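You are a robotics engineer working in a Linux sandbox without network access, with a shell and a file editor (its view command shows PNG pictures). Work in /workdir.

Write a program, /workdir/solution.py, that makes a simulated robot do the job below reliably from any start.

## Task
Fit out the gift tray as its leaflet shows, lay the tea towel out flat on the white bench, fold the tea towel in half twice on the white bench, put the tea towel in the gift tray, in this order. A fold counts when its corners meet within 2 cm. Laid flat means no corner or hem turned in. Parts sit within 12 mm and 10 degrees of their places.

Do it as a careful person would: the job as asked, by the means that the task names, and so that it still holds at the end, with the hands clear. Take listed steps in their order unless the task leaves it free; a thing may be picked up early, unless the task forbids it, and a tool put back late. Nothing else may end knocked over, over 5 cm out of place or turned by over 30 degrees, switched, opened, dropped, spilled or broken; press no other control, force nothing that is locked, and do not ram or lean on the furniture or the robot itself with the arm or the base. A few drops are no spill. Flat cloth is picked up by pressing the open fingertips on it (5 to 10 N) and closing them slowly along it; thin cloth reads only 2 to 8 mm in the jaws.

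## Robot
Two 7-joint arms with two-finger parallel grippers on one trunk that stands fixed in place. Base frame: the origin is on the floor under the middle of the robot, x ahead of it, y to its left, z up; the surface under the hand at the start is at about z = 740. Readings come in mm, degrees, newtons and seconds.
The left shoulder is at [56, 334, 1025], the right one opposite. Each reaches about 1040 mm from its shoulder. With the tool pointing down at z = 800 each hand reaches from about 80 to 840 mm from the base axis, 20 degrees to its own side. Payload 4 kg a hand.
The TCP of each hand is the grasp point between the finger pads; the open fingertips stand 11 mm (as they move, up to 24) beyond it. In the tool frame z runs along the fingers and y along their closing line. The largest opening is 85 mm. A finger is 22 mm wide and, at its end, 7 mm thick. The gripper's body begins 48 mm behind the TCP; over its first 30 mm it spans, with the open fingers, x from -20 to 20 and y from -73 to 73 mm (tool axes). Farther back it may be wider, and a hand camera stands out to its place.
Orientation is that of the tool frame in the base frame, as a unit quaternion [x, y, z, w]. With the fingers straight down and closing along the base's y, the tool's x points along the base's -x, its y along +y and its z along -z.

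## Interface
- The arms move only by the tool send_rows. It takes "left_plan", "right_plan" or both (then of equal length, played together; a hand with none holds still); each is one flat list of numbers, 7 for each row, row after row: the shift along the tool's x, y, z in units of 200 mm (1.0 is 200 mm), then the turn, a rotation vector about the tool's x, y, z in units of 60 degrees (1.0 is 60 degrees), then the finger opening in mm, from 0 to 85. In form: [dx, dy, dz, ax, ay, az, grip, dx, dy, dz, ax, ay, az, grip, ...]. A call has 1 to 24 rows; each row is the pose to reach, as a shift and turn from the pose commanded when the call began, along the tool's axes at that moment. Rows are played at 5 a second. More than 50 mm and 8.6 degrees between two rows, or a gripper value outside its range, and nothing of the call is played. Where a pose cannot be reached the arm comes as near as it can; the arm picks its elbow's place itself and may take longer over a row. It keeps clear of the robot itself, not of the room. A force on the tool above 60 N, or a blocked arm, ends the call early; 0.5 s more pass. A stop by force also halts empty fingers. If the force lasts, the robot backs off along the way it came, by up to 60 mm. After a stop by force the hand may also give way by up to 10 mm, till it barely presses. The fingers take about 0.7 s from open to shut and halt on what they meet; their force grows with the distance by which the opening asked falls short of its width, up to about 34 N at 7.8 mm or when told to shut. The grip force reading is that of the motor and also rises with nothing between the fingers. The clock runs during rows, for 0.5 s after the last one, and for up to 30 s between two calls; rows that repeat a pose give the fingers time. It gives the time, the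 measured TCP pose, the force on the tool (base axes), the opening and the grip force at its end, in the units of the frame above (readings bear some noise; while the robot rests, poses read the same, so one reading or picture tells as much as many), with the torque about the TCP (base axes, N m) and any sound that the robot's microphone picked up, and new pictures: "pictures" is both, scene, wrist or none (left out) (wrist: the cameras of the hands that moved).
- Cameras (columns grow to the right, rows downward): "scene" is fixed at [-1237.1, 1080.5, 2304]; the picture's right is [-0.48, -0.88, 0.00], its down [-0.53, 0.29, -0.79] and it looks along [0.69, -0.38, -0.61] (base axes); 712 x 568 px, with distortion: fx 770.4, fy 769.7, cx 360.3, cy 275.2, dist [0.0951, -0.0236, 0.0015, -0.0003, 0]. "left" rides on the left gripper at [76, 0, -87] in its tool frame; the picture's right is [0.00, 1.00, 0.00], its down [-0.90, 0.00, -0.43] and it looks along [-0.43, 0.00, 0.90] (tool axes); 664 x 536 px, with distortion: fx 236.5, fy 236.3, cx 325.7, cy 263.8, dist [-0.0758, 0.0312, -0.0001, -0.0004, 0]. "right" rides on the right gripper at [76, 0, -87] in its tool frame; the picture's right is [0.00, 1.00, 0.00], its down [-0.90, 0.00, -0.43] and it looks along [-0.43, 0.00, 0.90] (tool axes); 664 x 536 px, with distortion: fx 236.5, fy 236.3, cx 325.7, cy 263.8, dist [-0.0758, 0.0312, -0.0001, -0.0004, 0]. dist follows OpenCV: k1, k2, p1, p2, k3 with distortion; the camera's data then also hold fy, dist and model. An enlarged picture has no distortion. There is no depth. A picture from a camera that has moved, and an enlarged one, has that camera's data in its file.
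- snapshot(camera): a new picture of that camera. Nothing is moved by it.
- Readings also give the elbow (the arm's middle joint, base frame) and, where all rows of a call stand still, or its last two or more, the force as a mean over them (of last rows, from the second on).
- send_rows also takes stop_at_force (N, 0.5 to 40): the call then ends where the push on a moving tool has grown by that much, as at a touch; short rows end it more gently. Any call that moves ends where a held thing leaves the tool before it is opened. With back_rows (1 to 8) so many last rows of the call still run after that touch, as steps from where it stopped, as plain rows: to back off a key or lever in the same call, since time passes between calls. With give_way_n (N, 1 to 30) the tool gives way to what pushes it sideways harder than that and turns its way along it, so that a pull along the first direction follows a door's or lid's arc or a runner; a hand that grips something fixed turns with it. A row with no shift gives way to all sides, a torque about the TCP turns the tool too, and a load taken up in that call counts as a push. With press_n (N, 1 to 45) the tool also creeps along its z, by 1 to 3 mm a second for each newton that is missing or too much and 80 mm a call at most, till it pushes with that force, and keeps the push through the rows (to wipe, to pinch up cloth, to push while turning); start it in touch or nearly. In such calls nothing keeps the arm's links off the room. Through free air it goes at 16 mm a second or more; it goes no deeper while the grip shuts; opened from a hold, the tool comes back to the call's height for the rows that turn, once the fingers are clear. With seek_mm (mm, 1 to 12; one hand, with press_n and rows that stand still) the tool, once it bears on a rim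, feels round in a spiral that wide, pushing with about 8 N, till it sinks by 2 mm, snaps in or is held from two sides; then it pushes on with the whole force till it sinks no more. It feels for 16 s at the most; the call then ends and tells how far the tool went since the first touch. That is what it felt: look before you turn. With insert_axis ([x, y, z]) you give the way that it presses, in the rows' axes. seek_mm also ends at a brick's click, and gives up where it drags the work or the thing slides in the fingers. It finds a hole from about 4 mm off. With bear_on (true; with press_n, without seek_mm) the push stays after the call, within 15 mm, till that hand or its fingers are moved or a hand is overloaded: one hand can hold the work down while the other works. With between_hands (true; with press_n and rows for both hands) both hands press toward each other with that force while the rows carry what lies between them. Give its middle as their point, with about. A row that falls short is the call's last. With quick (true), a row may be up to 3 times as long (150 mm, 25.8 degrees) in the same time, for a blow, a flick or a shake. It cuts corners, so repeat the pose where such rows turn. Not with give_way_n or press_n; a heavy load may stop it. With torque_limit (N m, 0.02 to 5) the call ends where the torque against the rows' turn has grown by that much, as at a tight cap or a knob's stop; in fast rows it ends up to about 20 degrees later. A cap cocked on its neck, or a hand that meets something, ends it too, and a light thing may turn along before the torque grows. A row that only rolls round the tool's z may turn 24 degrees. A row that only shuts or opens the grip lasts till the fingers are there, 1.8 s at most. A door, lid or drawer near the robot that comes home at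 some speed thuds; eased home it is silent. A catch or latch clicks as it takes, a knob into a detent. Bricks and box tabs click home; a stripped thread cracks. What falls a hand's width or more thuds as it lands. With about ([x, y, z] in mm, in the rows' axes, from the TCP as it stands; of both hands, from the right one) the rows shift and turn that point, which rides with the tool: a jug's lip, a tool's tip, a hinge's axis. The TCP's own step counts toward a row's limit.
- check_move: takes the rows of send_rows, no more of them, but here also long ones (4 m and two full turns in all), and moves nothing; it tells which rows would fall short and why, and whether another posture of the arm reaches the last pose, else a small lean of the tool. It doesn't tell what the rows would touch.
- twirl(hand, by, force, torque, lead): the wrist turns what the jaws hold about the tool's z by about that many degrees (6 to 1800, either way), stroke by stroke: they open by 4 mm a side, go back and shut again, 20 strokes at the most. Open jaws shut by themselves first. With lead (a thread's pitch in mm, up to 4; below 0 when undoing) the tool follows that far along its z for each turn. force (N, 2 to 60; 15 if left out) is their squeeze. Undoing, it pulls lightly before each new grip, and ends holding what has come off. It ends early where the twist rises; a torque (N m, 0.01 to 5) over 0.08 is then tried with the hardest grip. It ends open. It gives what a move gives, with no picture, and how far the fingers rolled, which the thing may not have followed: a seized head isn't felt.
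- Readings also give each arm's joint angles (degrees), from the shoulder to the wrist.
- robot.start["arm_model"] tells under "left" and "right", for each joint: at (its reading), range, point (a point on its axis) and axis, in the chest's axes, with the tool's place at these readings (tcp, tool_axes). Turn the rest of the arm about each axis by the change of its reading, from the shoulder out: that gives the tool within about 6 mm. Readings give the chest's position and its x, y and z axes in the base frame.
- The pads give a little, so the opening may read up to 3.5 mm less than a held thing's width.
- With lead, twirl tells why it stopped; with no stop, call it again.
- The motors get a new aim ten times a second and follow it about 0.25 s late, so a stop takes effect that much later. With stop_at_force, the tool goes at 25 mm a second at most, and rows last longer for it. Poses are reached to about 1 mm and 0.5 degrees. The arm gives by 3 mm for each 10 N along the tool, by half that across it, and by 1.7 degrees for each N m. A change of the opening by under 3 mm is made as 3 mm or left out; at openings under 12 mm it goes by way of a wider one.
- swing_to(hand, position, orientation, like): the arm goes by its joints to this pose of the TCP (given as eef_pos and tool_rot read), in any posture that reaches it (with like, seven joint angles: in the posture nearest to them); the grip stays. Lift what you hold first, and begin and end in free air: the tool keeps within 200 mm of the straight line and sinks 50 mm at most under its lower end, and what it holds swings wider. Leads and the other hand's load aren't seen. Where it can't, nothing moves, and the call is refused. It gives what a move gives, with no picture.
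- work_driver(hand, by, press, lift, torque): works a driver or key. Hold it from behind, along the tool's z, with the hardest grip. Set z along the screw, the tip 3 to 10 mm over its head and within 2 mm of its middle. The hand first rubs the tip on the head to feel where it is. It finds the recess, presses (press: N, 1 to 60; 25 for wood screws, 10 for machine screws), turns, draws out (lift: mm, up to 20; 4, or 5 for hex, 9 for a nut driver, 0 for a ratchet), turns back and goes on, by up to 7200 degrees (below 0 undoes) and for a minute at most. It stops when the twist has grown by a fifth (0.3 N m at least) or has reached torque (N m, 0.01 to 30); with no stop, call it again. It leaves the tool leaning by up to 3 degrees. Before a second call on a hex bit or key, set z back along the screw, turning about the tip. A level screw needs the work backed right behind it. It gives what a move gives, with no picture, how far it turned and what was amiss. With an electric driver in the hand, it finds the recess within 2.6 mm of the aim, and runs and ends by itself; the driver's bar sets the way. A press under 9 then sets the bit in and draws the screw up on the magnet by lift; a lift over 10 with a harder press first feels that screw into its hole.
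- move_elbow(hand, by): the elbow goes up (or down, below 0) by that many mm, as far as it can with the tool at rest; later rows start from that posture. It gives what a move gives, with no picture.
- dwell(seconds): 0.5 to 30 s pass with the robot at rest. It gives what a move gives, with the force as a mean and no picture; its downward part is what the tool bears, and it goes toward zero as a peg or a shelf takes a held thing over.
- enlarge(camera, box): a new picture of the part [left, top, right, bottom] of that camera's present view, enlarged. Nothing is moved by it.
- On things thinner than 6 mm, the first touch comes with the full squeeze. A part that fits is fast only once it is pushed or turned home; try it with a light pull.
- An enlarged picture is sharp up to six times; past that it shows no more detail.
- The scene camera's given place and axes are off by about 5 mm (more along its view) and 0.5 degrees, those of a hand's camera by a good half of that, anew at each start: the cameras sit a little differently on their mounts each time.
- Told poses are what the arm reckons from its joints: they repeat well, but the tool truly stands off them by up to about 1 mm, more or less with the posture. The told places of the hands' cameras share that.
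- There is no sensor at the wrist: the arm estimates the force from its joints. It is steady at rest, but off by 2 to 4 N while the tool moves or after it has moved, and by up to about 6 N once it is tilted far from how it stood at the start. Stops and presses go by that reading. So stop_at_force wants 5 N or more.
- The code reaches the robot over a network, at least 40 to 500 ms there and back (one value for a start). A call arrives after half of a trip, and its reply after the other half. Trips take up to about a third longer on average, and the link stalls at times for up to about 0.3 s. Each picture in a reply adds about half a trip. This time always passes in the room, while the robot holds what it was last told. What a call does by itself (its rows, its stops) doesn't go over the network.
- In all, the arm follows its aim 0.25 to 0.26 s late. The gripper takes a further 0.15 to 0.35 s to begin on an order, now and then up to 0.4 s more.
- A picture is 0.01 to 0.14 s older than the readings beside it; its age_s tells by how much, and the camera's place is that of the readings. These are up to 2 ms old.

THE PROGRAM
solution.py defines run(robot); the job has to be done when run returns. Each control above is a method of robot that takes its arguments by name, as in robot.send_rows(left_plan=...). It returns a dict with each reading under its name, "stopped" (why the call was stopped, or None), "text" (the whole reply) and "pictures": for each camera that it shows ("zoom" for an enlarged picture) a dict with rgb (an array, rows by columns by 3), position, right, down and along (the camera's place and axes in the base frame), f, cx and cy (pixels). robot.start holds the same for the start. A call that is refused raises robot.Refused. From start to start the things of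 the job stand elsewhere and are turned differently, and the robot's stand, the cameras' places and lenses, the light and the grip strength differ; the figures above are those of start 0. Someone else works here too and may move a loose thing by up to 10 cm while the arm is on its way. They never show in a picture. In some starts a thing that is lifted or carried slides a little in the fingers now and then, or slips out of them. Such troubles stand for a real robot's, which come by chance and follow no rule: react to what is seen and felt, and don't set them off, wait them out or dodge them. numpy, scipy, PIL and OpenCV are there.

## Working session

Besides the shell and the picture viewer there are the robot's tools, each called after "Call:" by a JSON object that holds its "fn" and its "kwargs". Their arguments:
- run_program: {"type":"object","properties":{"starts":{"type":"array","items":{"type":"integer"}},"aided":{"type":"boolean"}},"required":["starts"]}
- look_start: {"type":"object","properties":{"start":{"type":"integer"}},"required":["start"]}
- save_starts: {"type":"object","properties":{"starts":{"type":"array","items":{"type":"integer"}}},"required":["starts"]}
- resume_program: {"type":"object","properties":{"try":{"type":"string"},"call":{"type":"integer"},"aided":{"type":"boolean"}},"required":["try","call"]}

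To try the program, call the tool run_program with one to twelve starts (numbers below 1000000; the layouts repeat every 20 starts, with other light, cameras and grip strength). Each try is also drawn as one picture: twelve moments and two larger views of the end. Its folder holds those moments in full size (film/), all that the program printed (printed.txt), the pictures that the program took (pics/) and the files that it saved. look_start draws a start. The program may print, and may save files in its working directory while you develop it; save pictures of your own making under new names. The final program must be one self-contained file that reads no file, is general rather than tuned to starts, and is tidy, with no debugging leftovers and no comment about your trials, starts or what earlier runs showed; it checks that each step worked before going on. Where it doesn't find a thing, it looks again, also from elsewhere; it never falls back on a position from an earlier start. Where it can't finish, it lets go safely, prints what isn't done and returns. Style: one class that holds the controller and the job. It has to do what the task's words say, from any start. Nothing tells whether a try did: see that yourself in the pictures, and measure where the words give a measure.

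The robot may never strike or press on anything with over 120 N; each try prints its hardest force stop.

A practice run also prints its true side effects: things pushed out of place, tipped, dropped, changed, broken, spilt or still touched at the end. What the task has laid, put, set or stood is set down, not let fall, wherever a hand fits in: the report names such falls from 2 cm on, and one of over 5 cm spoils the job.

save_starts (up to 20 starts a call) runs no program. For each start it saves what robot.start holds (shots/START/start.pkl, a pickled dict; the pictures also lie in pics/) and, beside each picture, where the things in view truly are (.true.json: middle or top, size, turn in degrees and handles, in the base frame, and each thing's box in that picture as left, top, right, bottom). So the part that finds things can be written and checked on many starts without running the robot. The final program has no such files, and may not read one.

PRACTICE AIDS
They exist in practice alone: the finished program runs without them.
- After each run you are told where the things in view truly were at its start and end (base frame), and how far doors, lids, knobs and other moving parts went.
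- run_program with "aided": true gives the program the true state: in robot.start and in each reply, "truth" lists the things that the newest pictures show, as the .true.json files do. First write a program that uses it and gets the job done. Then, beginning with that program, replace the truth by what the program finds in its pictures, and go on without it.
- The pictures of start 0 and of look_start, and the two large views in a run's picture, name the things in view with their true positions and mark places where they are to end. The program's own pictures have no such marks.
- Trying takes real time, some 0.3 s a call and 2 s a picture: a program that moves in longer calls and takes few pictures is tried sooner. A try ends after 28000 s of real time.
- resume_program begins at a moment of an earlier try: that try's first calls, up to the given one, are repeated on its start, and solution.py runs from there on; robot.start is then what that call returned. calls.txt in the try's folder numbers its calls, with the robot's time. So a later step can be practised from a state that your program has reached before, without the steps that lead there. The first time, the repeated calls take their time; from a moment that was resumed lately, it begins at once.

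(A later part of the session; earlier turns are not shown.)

Call:
{"fn": "run_program", "kwargs": {"starts": [0,2,3,6,8,9,13,14,17,18,19,25], "aided": true}}

```text
start 0: the program ran to its end; ended at 906 s after 405 calls; force stops 0; side effects: gt towel on the floor; picture: runs/049_start0/film.png
truly, at the start (base frame, mm): purple card divider middle [435.0, 565.0, 767.0], turned -90.0 degrees; pink notelet box middle [294.0, 671.0, 767.0], turned 38.0 degrees; blue seal box middle [546.0, 678.0, 767.0], turned -105.0 degrees; yellow peg box middle [435.0, 655.0, 767.0], turned 71.0 degrees; tea towel middle [421.0, 298.0, 757.0], its own corners [[379.0, 374.0, 741.0], [311.0, 245.0, 741.0], [547.0, 250.0, 741.0], [455.0, 422.0, 741.0]], 27% lying open; white bench top [630.0, 230.0, 740.0], turned -90.0 degrees; gift tray top [430.0, -112.0, 744.0], turned -90.0 degrees; gift tray middle [430.0, -80.0, 755.0], turned -90.0 degrees; gift set leaflet middle [752.0, 215.0, 873.0], turned -77.0 degrees; gift parts board middle [435.0, 610.0, 748.0], turned -90.0 degrees
truly, at the end (base frame, mm): purple card divider middle [431.0, -9.0, 765.0], turned -90.0 degrees; pink notelet box middle [506.0, 26.0, 765.0], turned 91.0 degrees; blue seal box middle [413.0, 25.0, 765.0], turned -90.0 degrees; yellow peg box middle [338.0, 25.0, 765.0], turned 90.0 degrees; tea towel middle [196.0, 495.0, 16.0], its own corners [[280.0, 399.0, 1.0], [249.0, 541.0, 1.0], [1.0, 631.0, 14.0], [366.0, 470.0, 15.0]], 32% lying open; white bench top [630.0, 230.0, 740.0], turned -90.0 degrees; gift tray top [430.0, -112.0, 744.0], turned -90.0 degrees; gift tray middle [430.0, -80.0, 755.0], turned -90.0 degrees

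start 2: the program ran to its end; ended at 1098 s after 493 calls; force stops 0; side effects: gt towel is still touched; picture: runs/049_start2/film.png
truly, at the start (base frame, mm): purple card divider middle [387.0, 601.0, 767.0], turned -92.0 degrees; pink notelet box middle [252.0, 705.0, 767.0], turned -6.0 degrees; blue seal box middle [545.0, 705.0, 767.0], turned 108.0 degrees; yellow peg box middle [338.0, 694.0, 767.0], turned -23.0 degrees; tea towel middle [399.0, 358.0, 757.0], its own corners [[361.0, 432.0, 741.0], [284.0, 304.0, 741.0], [514.0, 323.0, 741.0], [405.0, 467.0, 741.0]], 27% lying open; white bench top [580.0, 280.0, 740.0], turned -90.0 degrees; gift tray top [380.0, -62.0, 744.0], turned -90.0 degrees; gift tray middle [380.0, -30.0, 755.0], turned -90.0 degrees; gift parts board middle [389.0, 646.0, 748.0], turned -92.0 degrees
truly, at the end (base frame, mm): purple card divider middle [378.0, 40.0, 765.0], turned -90.0 degrees; pink notelet box middle [455.0, 75.0, 765.0], turned -91.0 degrees; blue seal box middle [361.0, 75.0, 765.0], turned 90.0 degrees; yellow peg box middle [287.0, 75.0, 765.0], turned -90.0 degrees; tea towel middle [470.0, 272.0, 1181.0], its own corners [[462.0, 438.0, 1290.0], [489.0, 169.0, 1058.0], [473.0, 108.0, 1291.0], [445.0, 399.0, 1071.0]], 15% lying open; white bench top [580.0, 280.0, 740.0], turned -90.0 degrees; gift tray top [379.0, -62.0, 744.0], turned -90.0 degrees

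start 3: the program ran to its end; ended at 1025 s after 456 calls; force stops 0; side effects: none; picture: runs/049_start3/film.png
truly, at the start (base frame, mm): purple card divider middle [390.0, 653.0, 767.0], turned -90.0 degrees; pink notelet box middle [252.0, 717.0, 767.0], turned -72.0 degrees; blue seal box middle [549.0, 777.0, 766.0], turned 9.0 degrees; yellow peg box middle [455.0, 711.0, 767.0], turned -50.0 degrees; tea towel middle [476.0, 426.0, 760.0], its own corners [[461.0, 511.0, 741.0], [356.0, 417.0, 741.0], [591.0, 390.0, 754.0], [513.0, 546.0, 756.0]], 27% lying open; white bench top [580.0, 330.0, 740.0], turned -90.0 degrees; gift tray top [380.0, -12.0, 744.0], turned -90.0 degrees; gift tray middle [380.0, 20.0, 755.0], turned -90.0 degrees; gift set leaflet middle [683.0, 383.0, 873.0], turned -98.0 degrees; gift parts board middle [390.0, 698.0, 748.0], turned -90.0 degrees
truly, at the end (base frame, mm): purple card divider middle [381.0, 90.0, 765.0], turned -90.0 degrees; pink notelet box middle [458.0, 125.0, 765.0], turned -91.0 degrees; blue seal box middle [365.0, 124.0, 765.0], turned 90.0 degrees; yellow peg box middle [290.0, 125.0, 765.0], turned -89.0 degrees; tea towel middle [368.0, 415.0, 742.0], its own corners [[523.0, 629.0, 747.0], [525.0, 213.0, 754.0], [215.0, 203.0, 741.0], [216.0, 615.0, 741.0]], 96% lying open; white bench top [580.0, 330.0, 740.0], turned -90.0 degrees; gift tray top [380.0, -12.0, 744.0], turned -90.0 degrees; gift parts board middle [390.0, 698.0, 748.0], turned -90.0 degrees; gift tray middle [380.0, 20.0, 755.0], turned -90.0 degrees; gift set leaflet middle [683.0, 383.0, 873.0], turned -98.0 degrees

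start 6: the program ran to its end; ended at 1017 s after 448 calls; force stops 0; side effects: gt towel is still touched; picture: runs/049_start6/film.png
truly, at the start (base frame, mm): purple card divider middle [385.0, 515.0, 767.0], turned -90.0 degrees; pink notelet box middle [256.0, 636.0, 766.0], turned 66.0 degrees; blue seal box middle [500.0, 592.0, 767.0], turned -90.0 degrees; yellow peg box middle [397.0, 592.0, 767.0], turned -90.0 degrees; tea towel middle [479.0, 261.0, 760.0], its own corners [[459.0, 340.0, 741.0], [364.0, 233.0, 741.0], [579.0, 192.0, 757.0], [516.0, 361.0, 741.0]], 24% lying open; white bench top [580.0, 180.0, 740.0], turned -90.0 degrees; gift tray top [380.0, -162.0, 744.0], turned -90.0 degrees; gift tray middle [380.0, -130.0, 755.0], turned -90.0 degrees; gift set leaflet middle [681.0, 163.0, 873.0], turned -74.0 degrees; gift parts board middle [385.0, 560.0, 748.0], turned -90.0 degrees
truly, at the end (base frame, mm): purple card divider middle [380.0, -59.0, 765.0], turned -90.0 degrees; pink notelet box middle [456.0, -24.0, 765.0], turned 90.0 degrees; blue seal box middle [363.0, -24.0, 765.0], turned -90.0 degrees; yellow peg box middle [289.0, -24.0, 765.0], turned -91.0 degrees; tea towel middle [234.0, 296.0, 779.0], its own corners [[397.0, 209.0, 741.0], [198.0, 568.0, 789.0], [312.0, 391.0, 743.0], [212.0, 12.0, 806.0]], 42% lying open; white bench top [580.0, 180.0, 740.0], turned -90.0 degrees; gift tray top [380.0, -161.0, 744.0], turned -90.0 degrees; gift parts board middle [385.0, 560.0, 748.0], turned -90.0 degrees; gift tray middle [380.0, -130.0, 755.0], turned -90.0 degrees

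start 8: the program ran to its end; ended at 1149 s after 539 calls; force stops 0; side effects: gt towel is still touched; picture: runs/049_start8/film.png
truly, at the start (base frame, mm): purple card divider middle [433.0, 514.0, 767.0], turned -84.0 degrees; pink notelet box middle [326.0, 581.0, 767.0], turned -84.0 degrees; blue seal box middle [523.0, 626.0, 767.0], turned 170.0 degrees; yellow peg box middle [437.0, 592.0, 767.0], turned -84.0 degrees; tea towel middle [479.0, 272.0, 762.0], its own corners [[464.0, 355.0, 741.0], [371.0, 254.0, 741.0], [587.0, 214.0, 750.0], [538.0, 391.0, 741.0]], 29% lying open; white bench top [630.0, 180.0, 740.0], turned -90.0 degrees; gift tray top [430.0, -162.0, 744.0], turned -90.0 degrees; gift set leaflet middle [681.0, 237.0, 873.0], turned -87.0 degrees; gift tray middle [430.0, -130.0, 755.0], turned -90.0 degrees; gift parts board middle [428.0, 559.0, 748.0], turned -84.0 degrees
truly, at the end (base frame, mm): purple card divider middle [430.0, -60.0, 765.0], turned -90.0 degrees; pink notelet box middle [506.0, -26.0, 765.0], turned -90.0 degrees; blue seal box middle [412.0, -26.0, 765.0], turned 90.0 degrees; yellow peg box middle [340.0, -25.0, 765.0], turned -90.0 degrees; tea towel middle [516.0, 317.0, 1301.0], its own corners [[578.0, 347.0, 1157.0], [538.0, 343.0, 1524.0], [538.0, 327.0, 1275.0], [473.0, 368.0, 1061.0]], 14% lying open; white bench top [630.0, 180.0, 740.0], turned -90.0 degrees; gift tray top [430.0, -163.0, 744.0], turned -90.0 degrees; gift set leaflet middle [681.0, 237.0, 873.0], turned -87.0 degrees; gift parts board middle [428.0, 559.0, 748.0], turned -84.0 degrees

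start 9: the program ran to its end; ended at 606 s after 269 calls; force stops 0; side effects: none; picture: runs/049_start9/film.png
truly, at the start (base frame, mm): purple card divider middle [387.0, 651.0, 767.0], turned -92.0 degrees; pink notelet box middle [267.0, 740.0, 767.0], turned 8.0 degrees; blue seal box middle [505.0, 750.0, 767.0], turned -120.0 degrees; yellow peg box middle [366.0, 705.0, 767.0], turned -166.0 degrees; tea towel middle [412.0, 384.0, 754.0], its own corners [[371.0, 464.0, 741.0], [300.0, 344.0, 741.0], [546.0, 329.0, 741.0], [460.0, 511.0, 745.0]], 31% lying open; white bench top [580.0, 330.0, 740.0], turned -90.0 degrees; gift tray top [380.0, -12.0, 744.0], turned -90.0 degrees; gift tray middle [380.0, 20.0, 755.0], turned -90.0 degrees; gift set leaflet middle [658.0, 377.0, 873.0], turned -98.0 degrees; gift parts board middle [388.0, 696.0, 748.0], turned -92.0 degrees
truly, at the end (base frame, mm): purple card divider middle [381.0, 91.0, 765.0], turned -90.0 degrees; pink notelet box middle [459.0, 126.0, 765.0], turned 89.0 degrees; blue seal box middle [366.0, 125.0, 765.0], turned -91.0 degrees; yellow peg box middle [295.0, 125.0, 765.0], turned -91.0 degrees; tea towel middle [369.0, 400.0, 741.0], its own corners [[532.0, 605.0, 745.0], [519.0, 177.0, 741.0], [203.0, 188.0, 741.0], [231.0, 620.0, 741.0]], 99% lying open; white bench top [580.0, 330.0, 740.0], turned -90.0 degrees; gift tray top [380.0, -11.0, 744.0], turned -91.0 degrees; gift set leaflet middle [658.0, 377.0, 873.0], turned -98.0 degrees; gift parts board middle [388.0, 697.0, 748.0], turned -92.0 degrees; gift tray middle [381.0, 20.0, 755.0], turned -91.0 degrees

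start 13: the program ran to its end; ended at 660 s after 315 calls; force stops 0; side effects: gt towel is still touched; picture: runs/049_start13/film.png
truly, at the start (base frame, mm): purple card divider middle [431.0, 511.0, 767.0], turned -95.0 degrees; pink notelet box middle [330.0, 603.0, 767.0], turned 56.0 degrees; blue seal box middle [547.0, 563.0, 767.0], turned -74.0 degrees; yellow peg box middle [449.0, 586.0, 767.0], turned -95.0 degrees; tea towel middle [495.0, 286.0, 757.0], its own corners [[460.0, 358.0, 741.0], [380.0, 245.0, 741.0], [616.0, 236.0, 741.0], [542.0, 409.0, 742.0]], 30% lying open; white bench top [630.0, 180.0, 740.0], turned -90.0 degrees; gift tray top [430.0, -162.0, 744.0], turned -90.0 degrees; gift tray middle [430.0, -130.0, 755.0], turned -90.0 degrees; gift set leaflet middle [750.0, 177.0, 873.0], turned -82.0 degrees; gift parts board middle [435.0, 555.0, 748.0], turned -95.0 degrees
truly, at the end (base frame, mm): purple card divider middle [431.0, -59.0, 765.0], turned -90.0 degrees; pink notelet box middle [506.0, -24.0, 765.0], turned 91.0 degrees; blue seal box middle [412.0, -24.0, 765.0], turned -89.0 degrees; yellow peg box middle [339.0, -23.0, 765.0], turned -90.0 degrees; tea towel middle [218.0, 515.0, 581.0], its own corners [[257.0, 397.0, 593.0], [202.0, 584.0, 337.0], [262.0, 483.0, 433.0], [251.0, 548.0, 801.0]], 12% lying open; white bench top [630.0, 180.0, 740.0], turned -90.0 degrees; gift tray top [431.0, -161.0, 744.0], turned -90.0 degrees; gift parts board middle [435.0, 555.0, 748.0], turned -95.0 degrees; gift tray middle [431.0, -130.0, 755.0], turned -90.0 degrees

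start 14: the program ran to its end; ended at 674 s after 289 calls; force stops 0; side effects: gt towel is still touched; picture: runs/049_start14/film.png
truly, at the start (base frame, mm): purple card divider middle [395.0, 527.0, 767.0], turned -89.0 degrees; pink notelet box middle [271.0, 624.0, 767.0], turned -123.0 degrees; blue seal box middle [509.0, 607.0, 767.0], turned -89.0 degrees; yellow peg box middle [419.0, 606.0, 767.0], turned -112.0 degrees; tea towel middle [472.0, 266.0, 755.0], its own corners [[438.0, 342.0, 741.0], [365.0, 222.0, 741.0], [595.0, 228.0, 752.0], [508.0, 380.0, 741.0]], 30% lying open; white bench top [580.0, 180.0, 740.0], turned -90.0 degrees; gift tray top [380.0, -162.0, 744.0], turned -90.0 degrees; gift tray middle [380.0, -130.0, 755.0], turned -90.0 degrees; gift set leaflet middle [685.0, 143.0, 873.0], turned -95.0 degrees; gift parts board middle [394.0, 572.0, 748.0], turned -89.0 degrees
truly, at the end (base frame, mm): purple card divider middle [379.0, -60.0, 765.0], turned -90.0 degrees; pink notelet box middle [457.0, -27.0, 765.0], turned -91.0 degrees; blue seal box middle [364.0, -26.0, 765.0], turned -91.0 degrees; yellow peg box middle [288.0, -26.0, 765.0], turned -91.0 degrees; tea towel middle [353.0, 194.0, 756.0], its own corners [[402.0, 270.0, 741.0], [353.0, 287.0, 741.0], [348.0, 288.0, 741.0], [325.0, 297.0, 741.0]], 14% lying open; white bench top [580.0, 180.0, 740.0], turned -90.0 degrees; gift tray middle [380.0, -131.0, 755.0], turned -90.0 degrees; gift set leaflet middle [685.0, 143.0, 873.0], turned -95.0 degrees; gift parts board middle [394.0, 572.0, 748.0], turned -89.0 degrees

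start 17: the program ran to its end; ended at 1061 s after 546 calls; force stops 0; side effects: gt towel is still touched; picture: runs/049_start17/film.png
truly, at the start (base frame, mm): purple card divider middle [453.0, 518.0, 767.0], turned -89.0 degrees; pink notelet box middle [305.0, 628.0, 767.0], turned 0.0 degrees; blue seal box middle [602.0, 574.0, 767.0], turned -113.0 degrees; yellow peg box middle [472.0, 568.0, 767.0], turned 9.0 degrees; tea towel middle [457.0, 187.0, 758.0], its own corners [[418.0, 261.0, 741.0], [351.0, 130.0, 741.0], [570.0, 156.0, 742.0], [472.0, 316.0, 745.0]], 27% lying open; white bench top [630.0, 180.0, 740.0], turned -90.0 degrees; gift tray top [430.0, -162.0, 744.0], turned -90.0 degrees; gift tray middle [430.0, -130.0, 755.0], turned -90.0 degrees; gift set leaflet middle [746.0, 218.0, 873.0], turned -104.0 degrees; gift parts board middle [452.0, 563.0, 748.0], turned -89.0 degrees
truly, at the end (base frame, mm): purple card divider middle [431.0, -59.0, 765.0], turned -90.0 degrees; pink notelet box middle [508.0, -24.0, 765.0], turned 90.0 degrees; blue seal box middle [415.0, -24.0, 765.0], turned -89.0 degrees; yellow peg box middle [341.0, -25.0, 765.0], turned 90.0 degrees; tea towel middle [382.0, 255.0, 1007.0], its own corners [[396.0, 464.0, 848.0], [395.0, 36.0, 891.0], [402.0, 37.0, 1145.0], [416.0, 426.0, 1093.0]], 16% lying open; white bench top [630.0, 180.0, 740.0], turned -90.0 degrees; gift parts board middle [452.0, 563.0, 748.0], turned -89.0 degrees; gift tray middle [431.0, -129.0, 755.0], turned -90.0 degrees

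start 18: the program ran to its end; ended at 986 s after 457 calls; force stops 0; side effects: gt towel is still touched; picture: runs/049_start18/film.png
truly, at the start (base frame, mm): purple card divider middle [420.0, 527.0, 767.0], turned -82.0 degrees; pink notelet box middle [310.0, 588.0, 767.0], turned -82.0 degrees; blue seal box middle [545.0, 638.0, 767.0], turned -62.0 degrees; yellow peg box middle [427.0, 628.0, 767.0], turned -170.0 degrees; tea towel middle [391.0, 265.0, 758.0], its own corners [[370.0, 344.0, 741.0], [276.0, 230.0, 741.0], [494.0, 195.0, 741.0], [436.0, 368.0, 741.0]], 27% lying open; white bench top [580.0, 180.0, 740.0], turned -90.0 degrees; gift tray top [380.0, -162.0, 744.0], turned -90.0 degrees; gift set leaflet middle [662.0, 79.0, 873.0], turned -91.0 degrees; gift tray middle [380.0, -130.0, 755.0], turned -90.0 degrees; gift parts board middle [414.0, 571.0, 748.0], turned -82.0 degrees
truly, at the end (base frame, mm): purple card divider middle [378.0, -59.0, 765.0], turned -91.0 degrees; pink notelet box middle [455.0, -25.0, 765.0], turned -91.0 degrees; blue seal box middle [362.0, -24.0, 765.0], turned -91.0 degrees; yellow peg box middle [289.0, -23.0, 765.0], turned -92.0 degrees; tea towel middle [270.0, 258.0, 752.0], its own corners [[417.0, 104.0, 802.0], [369.0, 464.0, 742.0], [178.0, 476.0, 745.0], [220.0, 53.0, 743.0]], 68% lying open; white bench top [580.0, 180.0, 740.0], turned -90.0 degrees; gift tray top [378.0, -161.0, 744.0], turned -91.0 degrees; gift parts board middle [414.0, 571.0, 748.0], turned -82.0 degrees; gift tray middle [378.0, -129.0, 755.0], turned -91.0 degrees; gift set leaflet middle [662.0, 79.0, 873.0], turned -91.0 degrees

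start 19: the program ran to its end; ended at 1072 s after 491 calls; force stops 0; side effects: gt towel is still touched; picture: runs/049_start19/film.png
truly, at the start (base frame, mm): purple card divider middle [397.0, 614.0, 767.0], turned -94.0 degrees; pink notelet box middle [293.0, 722.0, 767.0], turned -170.0 degrees; blue seal box middle [536.0, 697.0, 767.0], turned 68.0 degrees; yellow peg box middle [415.0, 690.0, 767.0], turned -94.0 degrees; tea towel middle [412.0, 359.0, 759.0], its own corners [[363.0, 431.0, 741.0], [307.0, 296.0, 741.0], [541.0, 321.0, 741.0], [429.0, 489.0, 744.0]], 27% lying open; white bench top [580.0, 280.0, 740.0], turned -90.0 degrees; gift tray top [380.0, -62.0, 744.0], turned -90.0 degrees; gift tray middle [380.0, -30.0, 755.0], turned -90.0 degrees; gift set leaflet middle [677.0, 318.0, 873.0], turned -89.0 degrees; gift parts board middle [401.0, 659.0, 748.0], turned -94.0 degrees
truly, at the end (base frame, mm): purple card divider middle [379.0, 40.0, 765.0], turned -90.0 degrees; pink notelet box middle [456.0, 74.0, 765.0], turned -90.0 degrees; blue seal box middle [363.0, 75.0, 765.0], turned 89.0 degrees; yellow peg box middle [287.0, 75.0, 765.0], turned -90.0 degrees; tea towel middle [224.0, 388.0, 749.0], its own corners [[163.0, 637.0, 753.0], [378.0, 292.0, 741.0], [207.0, 122.0, 754.0], [253.0, 501.0, 746.0]], 39% lying open; white bench top [580.0, 280.0, 740.0], turned -90.0 degrees; gift tray top [379.0, -62.0, 744.0], turned -90.0 degrees; gift tray middle [379.0, -30.0, 755.0], turned -90.0 degrees; gift set leaflet middle [677.0, 318.0, 873.0], turned -89.0 degrees

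start 25: the program ran to its end; ended at 1118 s after 466 calls; force stops 0; side effects: gt towel is still touched; picture: runs/049_start25/film.png
truly, at the start (base frame, mm): purple card divider middle [485.0, 558.0, 767.0], turned -89.0 degrees; pink notelet box middle [344.0, 643.0, 767.0], turned -121.0 degrees; blue seal box middle [580.0, 651.0, 767.0], turned -179.0 degrees; yellow peg box middle [496.0, 635.0, 767.0], turned -89.0 degrees; tea towel middle [596.0, 299.0, 759.0], its own corners [[564.0, 374.0, 741.0], [488.0, 253.0, 741.0], [711.0, 249.0, 745.0], [645.0, 415.0, 741.0]], 26% lying open; white bench top [680.0, 230.0, 740.0], turned -90.0 degrees; gift tray top [480.0, -112.0, 744.0], turned -90.0 degrees; gift tray middle [480.0, -80.0, 755.0], turned -90.0 degrees; gift parts board middle [485.0, 603.0, 748.0], turned -89.0 degrees
truly, at the end (base frame, mm): purple card divider middle [480.0, -10.0, 765.0], turned -89.0 degrees; pink notelet box middle [555.0, 24.0, 765.0], turned -89.0 degrees; blue seal box middle [461.0, 23.0, 765.0], turned -88.0 degrees; yellow peg box middle [386.0, 21.0, 765.0], turned -89.0 degrees; tea towel middle [470.0, 271.0, 753.0], its own corners [[568.0, 325.0, 742.0], [469.0, 358.0, 741.0], [537.0, 336.0, 741.0], [566.0, 322.0, 741.0]], 26% lying open; white bench top [680.0, 230.0, 740.0], turned -90.0 degrees; gift tray top [481.0, -113.0, 744.0], turned -90.0 degrees; gift set leaflet middle [805.0, 221.0, 873.0], turned -99.0 degrees; gift parts board middle [485.0, 603.0, 748.0], turned -89.0 degrees; gift tray middle [480.0, -81.0, 755.0], turned -90.0 degrees
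```

```bash
cd /workdir; for k in 0 2 3; do echo "== $k"; sed -n '/^END/,$p' runs/049_start$k/log.txt | cut -c1-175; done
```

```text
== 0
END t 204.2 -90.0 ('div', '[1,71,10]', 0) ('pink', '[76,106,10]', 0) ('blue', '[-17,105,10]', 0) ('yellow', '[-92,105,10]', 0)
bench 230 57 484.0
#97 t213 lookl [246,218] a0 [] | 0.27 [[148,316,1],[80,187,1],[316,192,1],[224,364,1]] [145,195,89,236,208,228]
#99   pinch l [211,326] y124 l0 w4.0
   refused swing_to it found no way there; nothing moved
      swing True l[5,-21,2,88,4,37,86]
#125 t267  low l z1525 err None [[31,37,-165],[17,-61,-446],[-75,-28,-329],[36,4,24]]
#128   grab L437 w1.3 l[-6,8,7,50,-1,104,72] r[22,30,-65,41,42,87,25]
#137 t302  low r z1524 err [10,19,12] [[18,-49,-380],[-10,-35,8],[-52,-30,-263],[-100,4,-495]]
#140   grab L476 w2.1 l[-50,16,-64,49,21,106,57] r[49,21,3,42,-2,81,43]
      stretch 467 -> 492
      stripe l 84 l[-109,55,-62,113,32,51,91]
      stripe r 90 r[36,35,-24,124,-14,2,49]
#155 !! the tea towel isn't on the bench
#162 t359 lookl [242,185] a-39 [] | 0.22 [[217,168,1],[164,113,1],[208,130,1],[-3,236,11]] [76,237,231,47,39,208]
#164   pinch l [37,240] y78 l33 w4.4
   refused swing_to it found no way there; nothing moved
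      swing True l[15,-21,6,89,16,38,76]
#190 t417  low l z1525 err None [[76,5,-206],[32,69,-450],[14,-43,-356],[11,-8,-23]]
#193   grab L444 w2.1 l[3,8,20,51,-4,104,74] r[29,25,-39,42,23,82,32]
#202 t453  low r z1525 err [11,-14,1] [[-74,30,-393],[7,-14,0],[28,-6,-284],[10,9,-505]]
#205   grab L490 w1.7 l[-47,15,-58,49,19,106,59] r[49,21,3,42,-2,81,43]
      stretch 481 -> 498
      stripe l 54 l[-107,52,-58,112,27,50,97]
      stripe r 18 r[36,34,-24,124,-13,2,49]
#219 !! the tea towel isn't on the bench
#226 t505 lookl [200,156] a-13 [] | 0.18 [[185,281,8],[78,205,1],[200,228,2],[170,185,47]] [131,69,104,124,55,104]
#228   pinch l [118,289] y167 l0 w3.1
   refused swing_to it found no way there; nothing moved
      swing True l[-33,-22,-13,89,-33,41,116]
#254 t563  low l z1524 err None [[6,-62,-434],[39,-10,-164],[40,-5,-101],[-47,2,-403]]
#257   grab L426 w1.7 l[-40,12,-44,48,13,106,63] r[22,29,-64,42,42,86,25]
#269 t598  low r z1495 err [18,-20,4] [[-9,-38,9],[-39,-23,-370],[23,-1,-457],[-28,33,-240]]
#276 t615  low r z1495 err [25,10,15] [[-9,-38,9],[-38,-22,-372],[1,1,-458],[-36,31,-240]]
#279   grab L432 w3.6 l[-47,15,-57,48,18,106,60] r[49,21,3,42,-1,81,43]
#302 t671  low l z1524 err None [[40,-45,-467],[4,34,-204],[-18,30,6],[24,7,-373]]
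#305   grab L458 w1.7 l[-53,24,-89,48,38,111,47] r[22,30,-65,42,42,86,25]
      stretch 449 -> 498
      stripe l 94 l[-114,72,-82,112,52,67,71]
      stripe r 95 r[34,35,-26,124,15,3,20]
#322 t711 lookl [202,511] a0 ['259/169'] | 0.47 [[25,18,41],[135,388,1],[41,547,28],[220,219,1]] [388,374,282,186,529,189]
#322 !! the tea towel lies out of reach
#329 t735 lookl [285,107] a-28 [] | 0.2 [[151,166,67],[172,184,1],[-25,286,2],[208,147,1]] [71,272,89,222,223,51]
#331   pinch l [16,277] y170 l18 w4.0
   refused swing_to it found no way there; nothing moved
#357 t794  low l z1524 err None [[62,-55,-453],[8,17,-193],[5,43,3],[13,-3,-369]]
#360   grab L451 w2.1 l[-53,23,-86,48,36,111,49] r[21,31,-71,42,47,87,23]
#369 t828  low r z1525 err [0,-7,7] [[-2,-16,3],[-52,-48,-387],[-3,22,-493],[-22,46,-236]]
#372   grab L473 w2.1 l[-47,15,-59,49,19,106,59] r[49,21,4,42,-2,81,43]
      stretch 462 -> 495
      stripe l 74 l[-108,53,-59,113,29,50,95]
      stripe r 92 r[36,34,-23,123,-15,3,51]
#386 t863 lookl [157,405] a0 ['215/213'] | 0.39 [[25,24,27],[110,406,1],[-3,549,-4],[173,212,1]] [392,380,240,182,526,203]
#388   pinch l [75,382] y155 l4 w4.0
      LAY -1 right
      stretch 347 -> 364
STUCK the tea towel isn't on the bench
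== 2
END t 202.6 -90.0 ('div', '[-1,70,10]', 0) ('pink', '[76,105,10]', 0) ('blue', '[-18,105,10]', 0) ('yellow', '[-92,105,10]', 0)
bench 181 105 466.0
#104 t213 lookl [244,212] a0 [] | 0.27 [[179,326,1],[102,198,1],[332,217,1],[223,361,1]] [149,180,56,230,187,203]
#106   pinch l [143,209] y257 l10 w4.0
   refused swing_to it found no way there; nothing moved
      swing True l[6,-21,3,89,6,37,85]
#132 t264  low l z1525 err None [[33,-39,-207],[25,11,18],[62,36,-231],[-55,24,-341]]
#135   grab L329 w1.6 l[-4,9,9,50,-2,105,73] r[40,22,-15,42,9,81,38]
#144 t293  low r z1525 err [-3,8,0] [[-13,51,-246],[8,-42,-498],[-70,11,-383],[-2,-32,6]]
#147   grab L484 w1.6 l[-48,15,-60,49,19,105,59] r[49,21,3,42,-2,81,43]
      stretch 474 -> 499
      stripe l 51 l[-113,54,-56,105,27,58,106]
      stripe r 98 r[52,34,-16,121,-10,2,35]
#160 t324 lookl [184,469] a0 ['389/39', '121/307'] | 0.49 [[133,151,1],[27,531,1],[200,386,1],[24,18,42]] [394,409,176,225,244,514]
#162   pinch l [167,364] y150 l0 w3.2
      LAY -1 right
      stretch 353 -> 370
#173 t361 lookl [210,391] a-6 ['368/60'] | 0.64 [[114,105,2],[223,425,1],[30,440,8],[-9,33,-4]] [338,409,143,193,345,456]
#175   pinch l [32,412] y252 l6 w4.0
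   refused swing_to it found no way there; nothing moved
      swing True l[-30,-22,-12,88,-29,41,112]
#201 t415  low l z1525 err None [[-25,-20,-429],[62,-57,-157],[-9,-27,12],[-38,44,-373]]
#204   grab L415 w2.3 l[-38,12,-39,49,11,105,64] r[27,26,-48,41,29,83,30]
#213 t446  low r z1524 err [0,-1,0] [[-14,-41,10],[39,-22,-367],[-58,-38,-485],[-21,16,-241]]
#216   grab L473 w2.3 l[-49,16,-64,49,22,107,57] r[49,21,3,43,-2,80,43]
      stretch 463 -> 496
      stripe l 81 l[-115,56,-59,106,30,58,103]
      stripe r 84 r[52,34,-17,121,-10,1,35]
#230 t479 lookl [163,483] a0 ['190/238', '109/319'] | 0.35 [[25,19,60],[171,382,7],[38,553,6],[179,196,2]] [394,383,241,216,536,186]
#232   pinch l [138,364] y142 l0 w3.2
      LAY -1 right
      stretch 345 -> 370
#244 t516 lookl [213,418] a0 ['250/178'] | 0.7 [[-2,23,9],[34,423,4],[141,429,1],[184,36,1]] [401,395,187,107,430,415]
#246   pinch l [38,51] y92 l9 w0.0
#249   pinch l [45,53] y92 l9 w2.9
   refused swing_to it found no way there; nothing moved
#275 t579  low l z1525 err None [[2,-48,-68],[-31,-15,-409],[65,1,-448],[31,-47,-164]]
#278   grab L442 w2.0 l[-53,23,-87,49,37,111,49] r[24,28,-57,42,36,85,27]
#287 t610  low r z1524 err [-2,0,0] [[4,24,-491],[-17,-20,-264],[-9,-35,9],[-15,-65,-391]]
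#290   grab L480 w2.0 l[-47,15,-59,48,19,106,59] r[49,21,3,43,-2,80,43]
      stretch 471 -> 496
      stripe l 188 l[-114,54,-56,106,27,56,106]
      stripe r 80 r[52,34,-17,121,-10,2,35]
#303 t643 lookr [202,531] a0 ['409/19'] | 0.44 [[14,550,54],[221,201,1],[43,16,4],[173,376,1]] [409,382,241,256,537,181]
#305   pinch r [185,222] y216 l4 w3.2
      LAY -1 left
      stretch 346 -> 355
#315 t679 lookl [199,434] a3 ['430/0', '327/101'] | 0.71 [[26,449,3],[35,48,2],[210,39,6],[179,467,1]] [401,429,154,175,449,443]
#317   pinch l [162,427] y184 l0 w2.9 r [189,77] y180 l0 w3.2
      LAY 1 None
      stretch 346 -> 347
#328 t718 lookl [313,436] a-1 ['427/2', '418/10'] | 0.99 [[26,465,1],[31,30,1],[346,36,2],[341,457,1]] [435,421,315,315,535,527]
#330   pinch l [43,426] y177 l6 w0.8 r [49,71] y186 l0 w3.6
#333   pinch l [45,418] y177 l5 w5.2
      LAY -1 None
      stretch 342 -> 343
#344 t772 lookl [291,429] a0 ['416/12', '406/22'] | 0.91 [[-4,436,1],[0,26,1],[304,22,1],[285,442,1]] [410,420,290,304,516,504]
#346   pinch l [278,399] y197 l0 w3.6 r [278,59] y191 l0 w3.6
      LAY 1 None
      stretch 333 -> 334
#357 t810 lookl [307,429] a1 ['423/5', '413/15'] | 0.96 [[25,449,1],[41,20,1],[347,32,2],[322,451,1]] [429,419,297,306,526,514]
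#359   pinch l [44,411] y179 l8 w3.6 r [52,61] y192 l0 w3.2
      LAY -1 None
      stretch 346 -> 363
#372 t852 lookl [267,421] a0 ['426/3', '364/64'] | 0.8 [[6,451,1],[5,20,1],[265,37,1],[260,447,1]] [431,410,254,260,488,497]
#374   pinch l [258,76] y166 l0 w3.6
   refused swing_to it found no way there; nothing moved
      swing True l[-31,-22,-13,88,-31,41,114]
#400 t905  low l z1525 err None [[-6,77,-467],[45,48,-229],[8,-16,-16],[-45,-57,-355]]
#403   grab L460 w1.6 l[-38,11,-40,49,11,105,64] r[34,23,-28,41,16,82,35]
#412 t933  low r z1525 err [0,1,0] [[0,-28,5],[-88,45,-369],[-22,20,-491],[-2,-44,-262]]
#415   grab L478 w2.0 l[-48,15,-61,49,20,106,58] r[50,21,5,43,-3,80,43]
      stretch 470 -> 495
      stripe l 24 l[-114,55,-58,106,28,57,105]
      stripe r 34 r[52,34,-17,121,-10,2,35]
#428 t965 lookl [171,495] a0 ['131/297'] | 0.37 [[25,15,35],[186,349,3],[36,532,1],[124,284,6]] [372,263,288,236,518,89]
#430   pinch l [148,339] y132 l0 w2.3
      LAY -1 right
      stretch 323 -> 372
#445 t1004 lookl [204,303] a0 ['208/220'] | 0.5 [[-12,36,-24],[-41,400,-74],[217,413,7],[23,131,1]] [368,342,104,271,442,286]
#447   pinch l [37,153] y96 l28 w2.3
   refused swing_to it found no way there; nothing moved
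#473 t1059  low l z1525 err None [[18,-62,-147],[1,78,-294],[47,55,-306],[-42,-4,-184]]
#476   grab L305 w1.6 l[-53,21,-81,49,32,109,51] r[33,23,-32,42,19,81,33]
#485 t1088  low r z1524 err [-4,12,8] [[-73,10,-490],[-1,-42,-255],[0,-29,6],[-12,-82,-372]]
TIME UP
== 3
END t 190.1 -90.0 ('div', '[1,70,10]', 0) ('pink', '[78,105,10]', 0) ('blue', '[-15,104,10]', 0) ('yellow', '[-90,105,10]', 0)
bench 182 155 474.0
#100 t198 lookl [196,242] a33 ['103/325'] | 0.27 [[278,355,1],[173,261,1],[408,234,14],[330,390,16]] [140,174,64,236,178,203]
#102   pinch l [308,359] y292 l0 w4.1
   refused swing_to it found no way there; nothing moved
      swing True l[4,-21,2,89,4,37,86]
#129 t259  low l z1524 err None [[-12,2,-105],[31,49,-407],[15,-17,-407],[-17,-6,-13]]
#132   grab L401 w36.8 l[-6,8,7,50,-1,104,73] r[29,25,-41,42,25,82,31]
#150 t301  low r z1403 err [60,25,-10] [[-23,-69,-345],[-12,-32,-2],[-24,-53,27],[-35,49,-306]]
#153   grab L335 w2.0 l[-48,16,-62,48,20,107,58] r[50,20,6,43,-4,80,44]
#176 t348  low l z1525 err None [[-12,13,1],[-17,55,-362],[58,-22,-483],[-8,23,-268]]
#179   grab L477 w1.5 l[-53,24,-89,49,38,111,48] r[24,29,-61,40,40,87,26]
      stretch 465 -> 498
      stripe l 57 l[-118,76,-82,95,51,80,88]
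      stripe r 65 r[55,38,-18,112,15,8,8]
#194 t383 lookl [186,492] a0 ['279/149'] | 0.47 [[16,556,1],[168,202,1],[25,17,34],[202,369,7]] [385,394,263,236,540,170]
#196   pinch l [168,352] y143 l0 w2.8
      LAY -1 right
      stretch 343 -> 376
#209 t421 lookl [193,433] a-5 ['422/6', '352/76'] | 0.68 [[198,439,14],[163,15,1],[22,35,3],[34,429,6]] [425,394,164,142,440,433]
#211   pinch l [181,398] y168 l0 w4.3 r [149,58] y173 l0 w3.2
      LAY 1 None
   #212 stopped: in row 3 (right hand): the held thing left the tool
#212 !! the tea towel was lost on the way
#219 t449 lookl [174,180] a21 ['100/328'] | 0.17 [[197,298,28],[217,246,1],[93,184,5],[184,266,15]] [61,122,36,138,156,41]
#221   pinch l [195,237] y235 l0 w2.4
   refused swing_to it found no way there; nothing moved
#247 t500  low l z1524 err None [[35,-13,-286],[-24,-28,-90],[-4,57,-281],[32,-6,-188]]
#250   grab L279 w1.5 l[-51,19,-75,48,28,109,53] r[26,27,-52,41,33,84,28]
#259 t531  low r z1524 err [-16,18,4] [[0,-26,5],[29,2,-376],[-6,58,-495],[9,-2,-285]]
#262   grab L486 w1.5 l[-47,15,-60,48,20,106,59] r[49,21,3,43,-1,80,43]
      stretch 477 -> 494
      stripe l 172 l[-112,57,-56,97,27,63,109]
      stripe r 80 r[58,37,-12,112,-14,7,36]
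#274 t562 lookr [214,520] a0 ['349/79'] | 0.46 [[12,23,33],[175,377,1],[12,550,40],[232,193,1]] [391,421,279,240,527,192]
#276   pinch r [196,215] y215 l14 w2.8
      LAY -1 left
      stretch 351 -> 360
#286 t593 lookl [191,425] a5 ['421/7'] | 0.69 [[202,52,1],[159,467,1],[-13,463,-6],[18,56,2]] [417,408,184,173,464,434]
#288   pinch l [144,427] y191 l0 w4.3 r [178,89] y188 l1 w3.2
      LAY 1 None
      stretch 334 -> 335
#299 t634 lookl [309,432] a0 ['427/3', '412/16'] | 0.98 [[341,45,1],[323,444,1],[28,471,1],[31,38,1]] [399,433,310,296,528,500]
#301   pinch l [45,432] y180 l0 w3.2 r [47,80] y184 l0 w2.8
      LAY -1 None
      stretch 346 -> 347
#312 t673 lookl [265,426] a0 ['421/7', '345/83'] | 0.79 [[241,42,6],[229,443,1],[5,469,1],[3,38,2]] [401,431,238,225,487,463]
#314   pinch l [22,428] y171 l0 w3.2 r [19,85] y184 l0 w4.1
      LAY -1 None
   #317 stopped: in row 2 (right hand): the held thing left the tool
      stretch 338 -> 347
#318 !! the tea towel was lost on the way
#325 t713 lookl [164,173] a-37 [] | 0.17 [[179,281,1],[255,286,7],[146,268,20],[174,206,2]] [76,70,75,111,40,113]
#327   pinch l [182,328] y146 l0 w5.2
   refused swing_to it found no way there; nothing moved
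      swing True l[-49,-24,-19,88,-45,48,124]
#353 t766  low l z1525 err None [[59,-32,-43],[-18,-70,-261],[-4,-42,-382],[55,-36,-146]]
#356   grab L371 w1.5 l[-50,16,-64,49,22,106,57] r[24,28,-59,41,38,85,27]
#368 t799  low r z1485 err [9,15,14] [[-25,58,-464],[-32,-7,-263],[-6,-33,7],[-53,-1,-335]]
#371   grab L445 w2.0 l[-48,15,-59,49,19,106,59] r[50,21,5,42,-3,81,43]
      stretch 435 -> 500
      stripe l 70 l[-111,57,-55,95,27,64,110]
      stripe r 120 r[59,37,-12,112,-11,7,33]
#389 t836 lookl [195,450] a0 ['260/168', '118/310'] | 0.53 [[-8,553,-18],[209,214,17],[25,19,45],[184,374,3]] [404,391,264,269,538,162]
#391   pinch l [147,358] y141 l0 w2.8
      LAY -1 right
      stretch 344 -> 377
#404 t874 lookl [213,431] a1 ['420/8'] | 0.8 [[212,471,7],[218,58,17],[0,34,12],[-74,428,-52]] [413,406,296,219,485,476]
#406   pinch l [194,430] y178 l0 w3.6 r [201,92] y179 l0 w2.8
      LAY 1 None
      stretch 333 -> 334
#417 t913 lookl [309,428] a-0 ['427/4', '421/7'] | 0.96 [[343,470,7],[342,54,10],[33,41,1],[34,470,1]] [416,429,309,309,529,517]
#419   pinch l [49,424] y176 l1 w2.4 r [48,84] y178 l1 w3.6
      LAY -1 None
      stretch 334 -> 335
#430 t953 lookl [262,423] a0 ['420/13', '118/310'] | 0.77 [[260,444,8],[248,43,11],[6,45,1],[26,456,1]] [401,411,234,242,473,468]
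#432   pinch l [23,428] y169 l0 w2.0 r [24,89] y175 l1 w3.2
      LAY -1 None
      stretch 334 -> 335
#443 t992 lookl [256,443] a-1 ['422/6', '385/43'] | 0.78 [[275,457,7],[238,41,11],[18,97,1],[28,445,1]] [417,348,247,227,442,455]
#445   pinch l [256,417] y171 l0 w4.8 r [223,78] y177 l0 w3.6
      LAY 1 None
      stretch 335 -> 336
TIME UP
```

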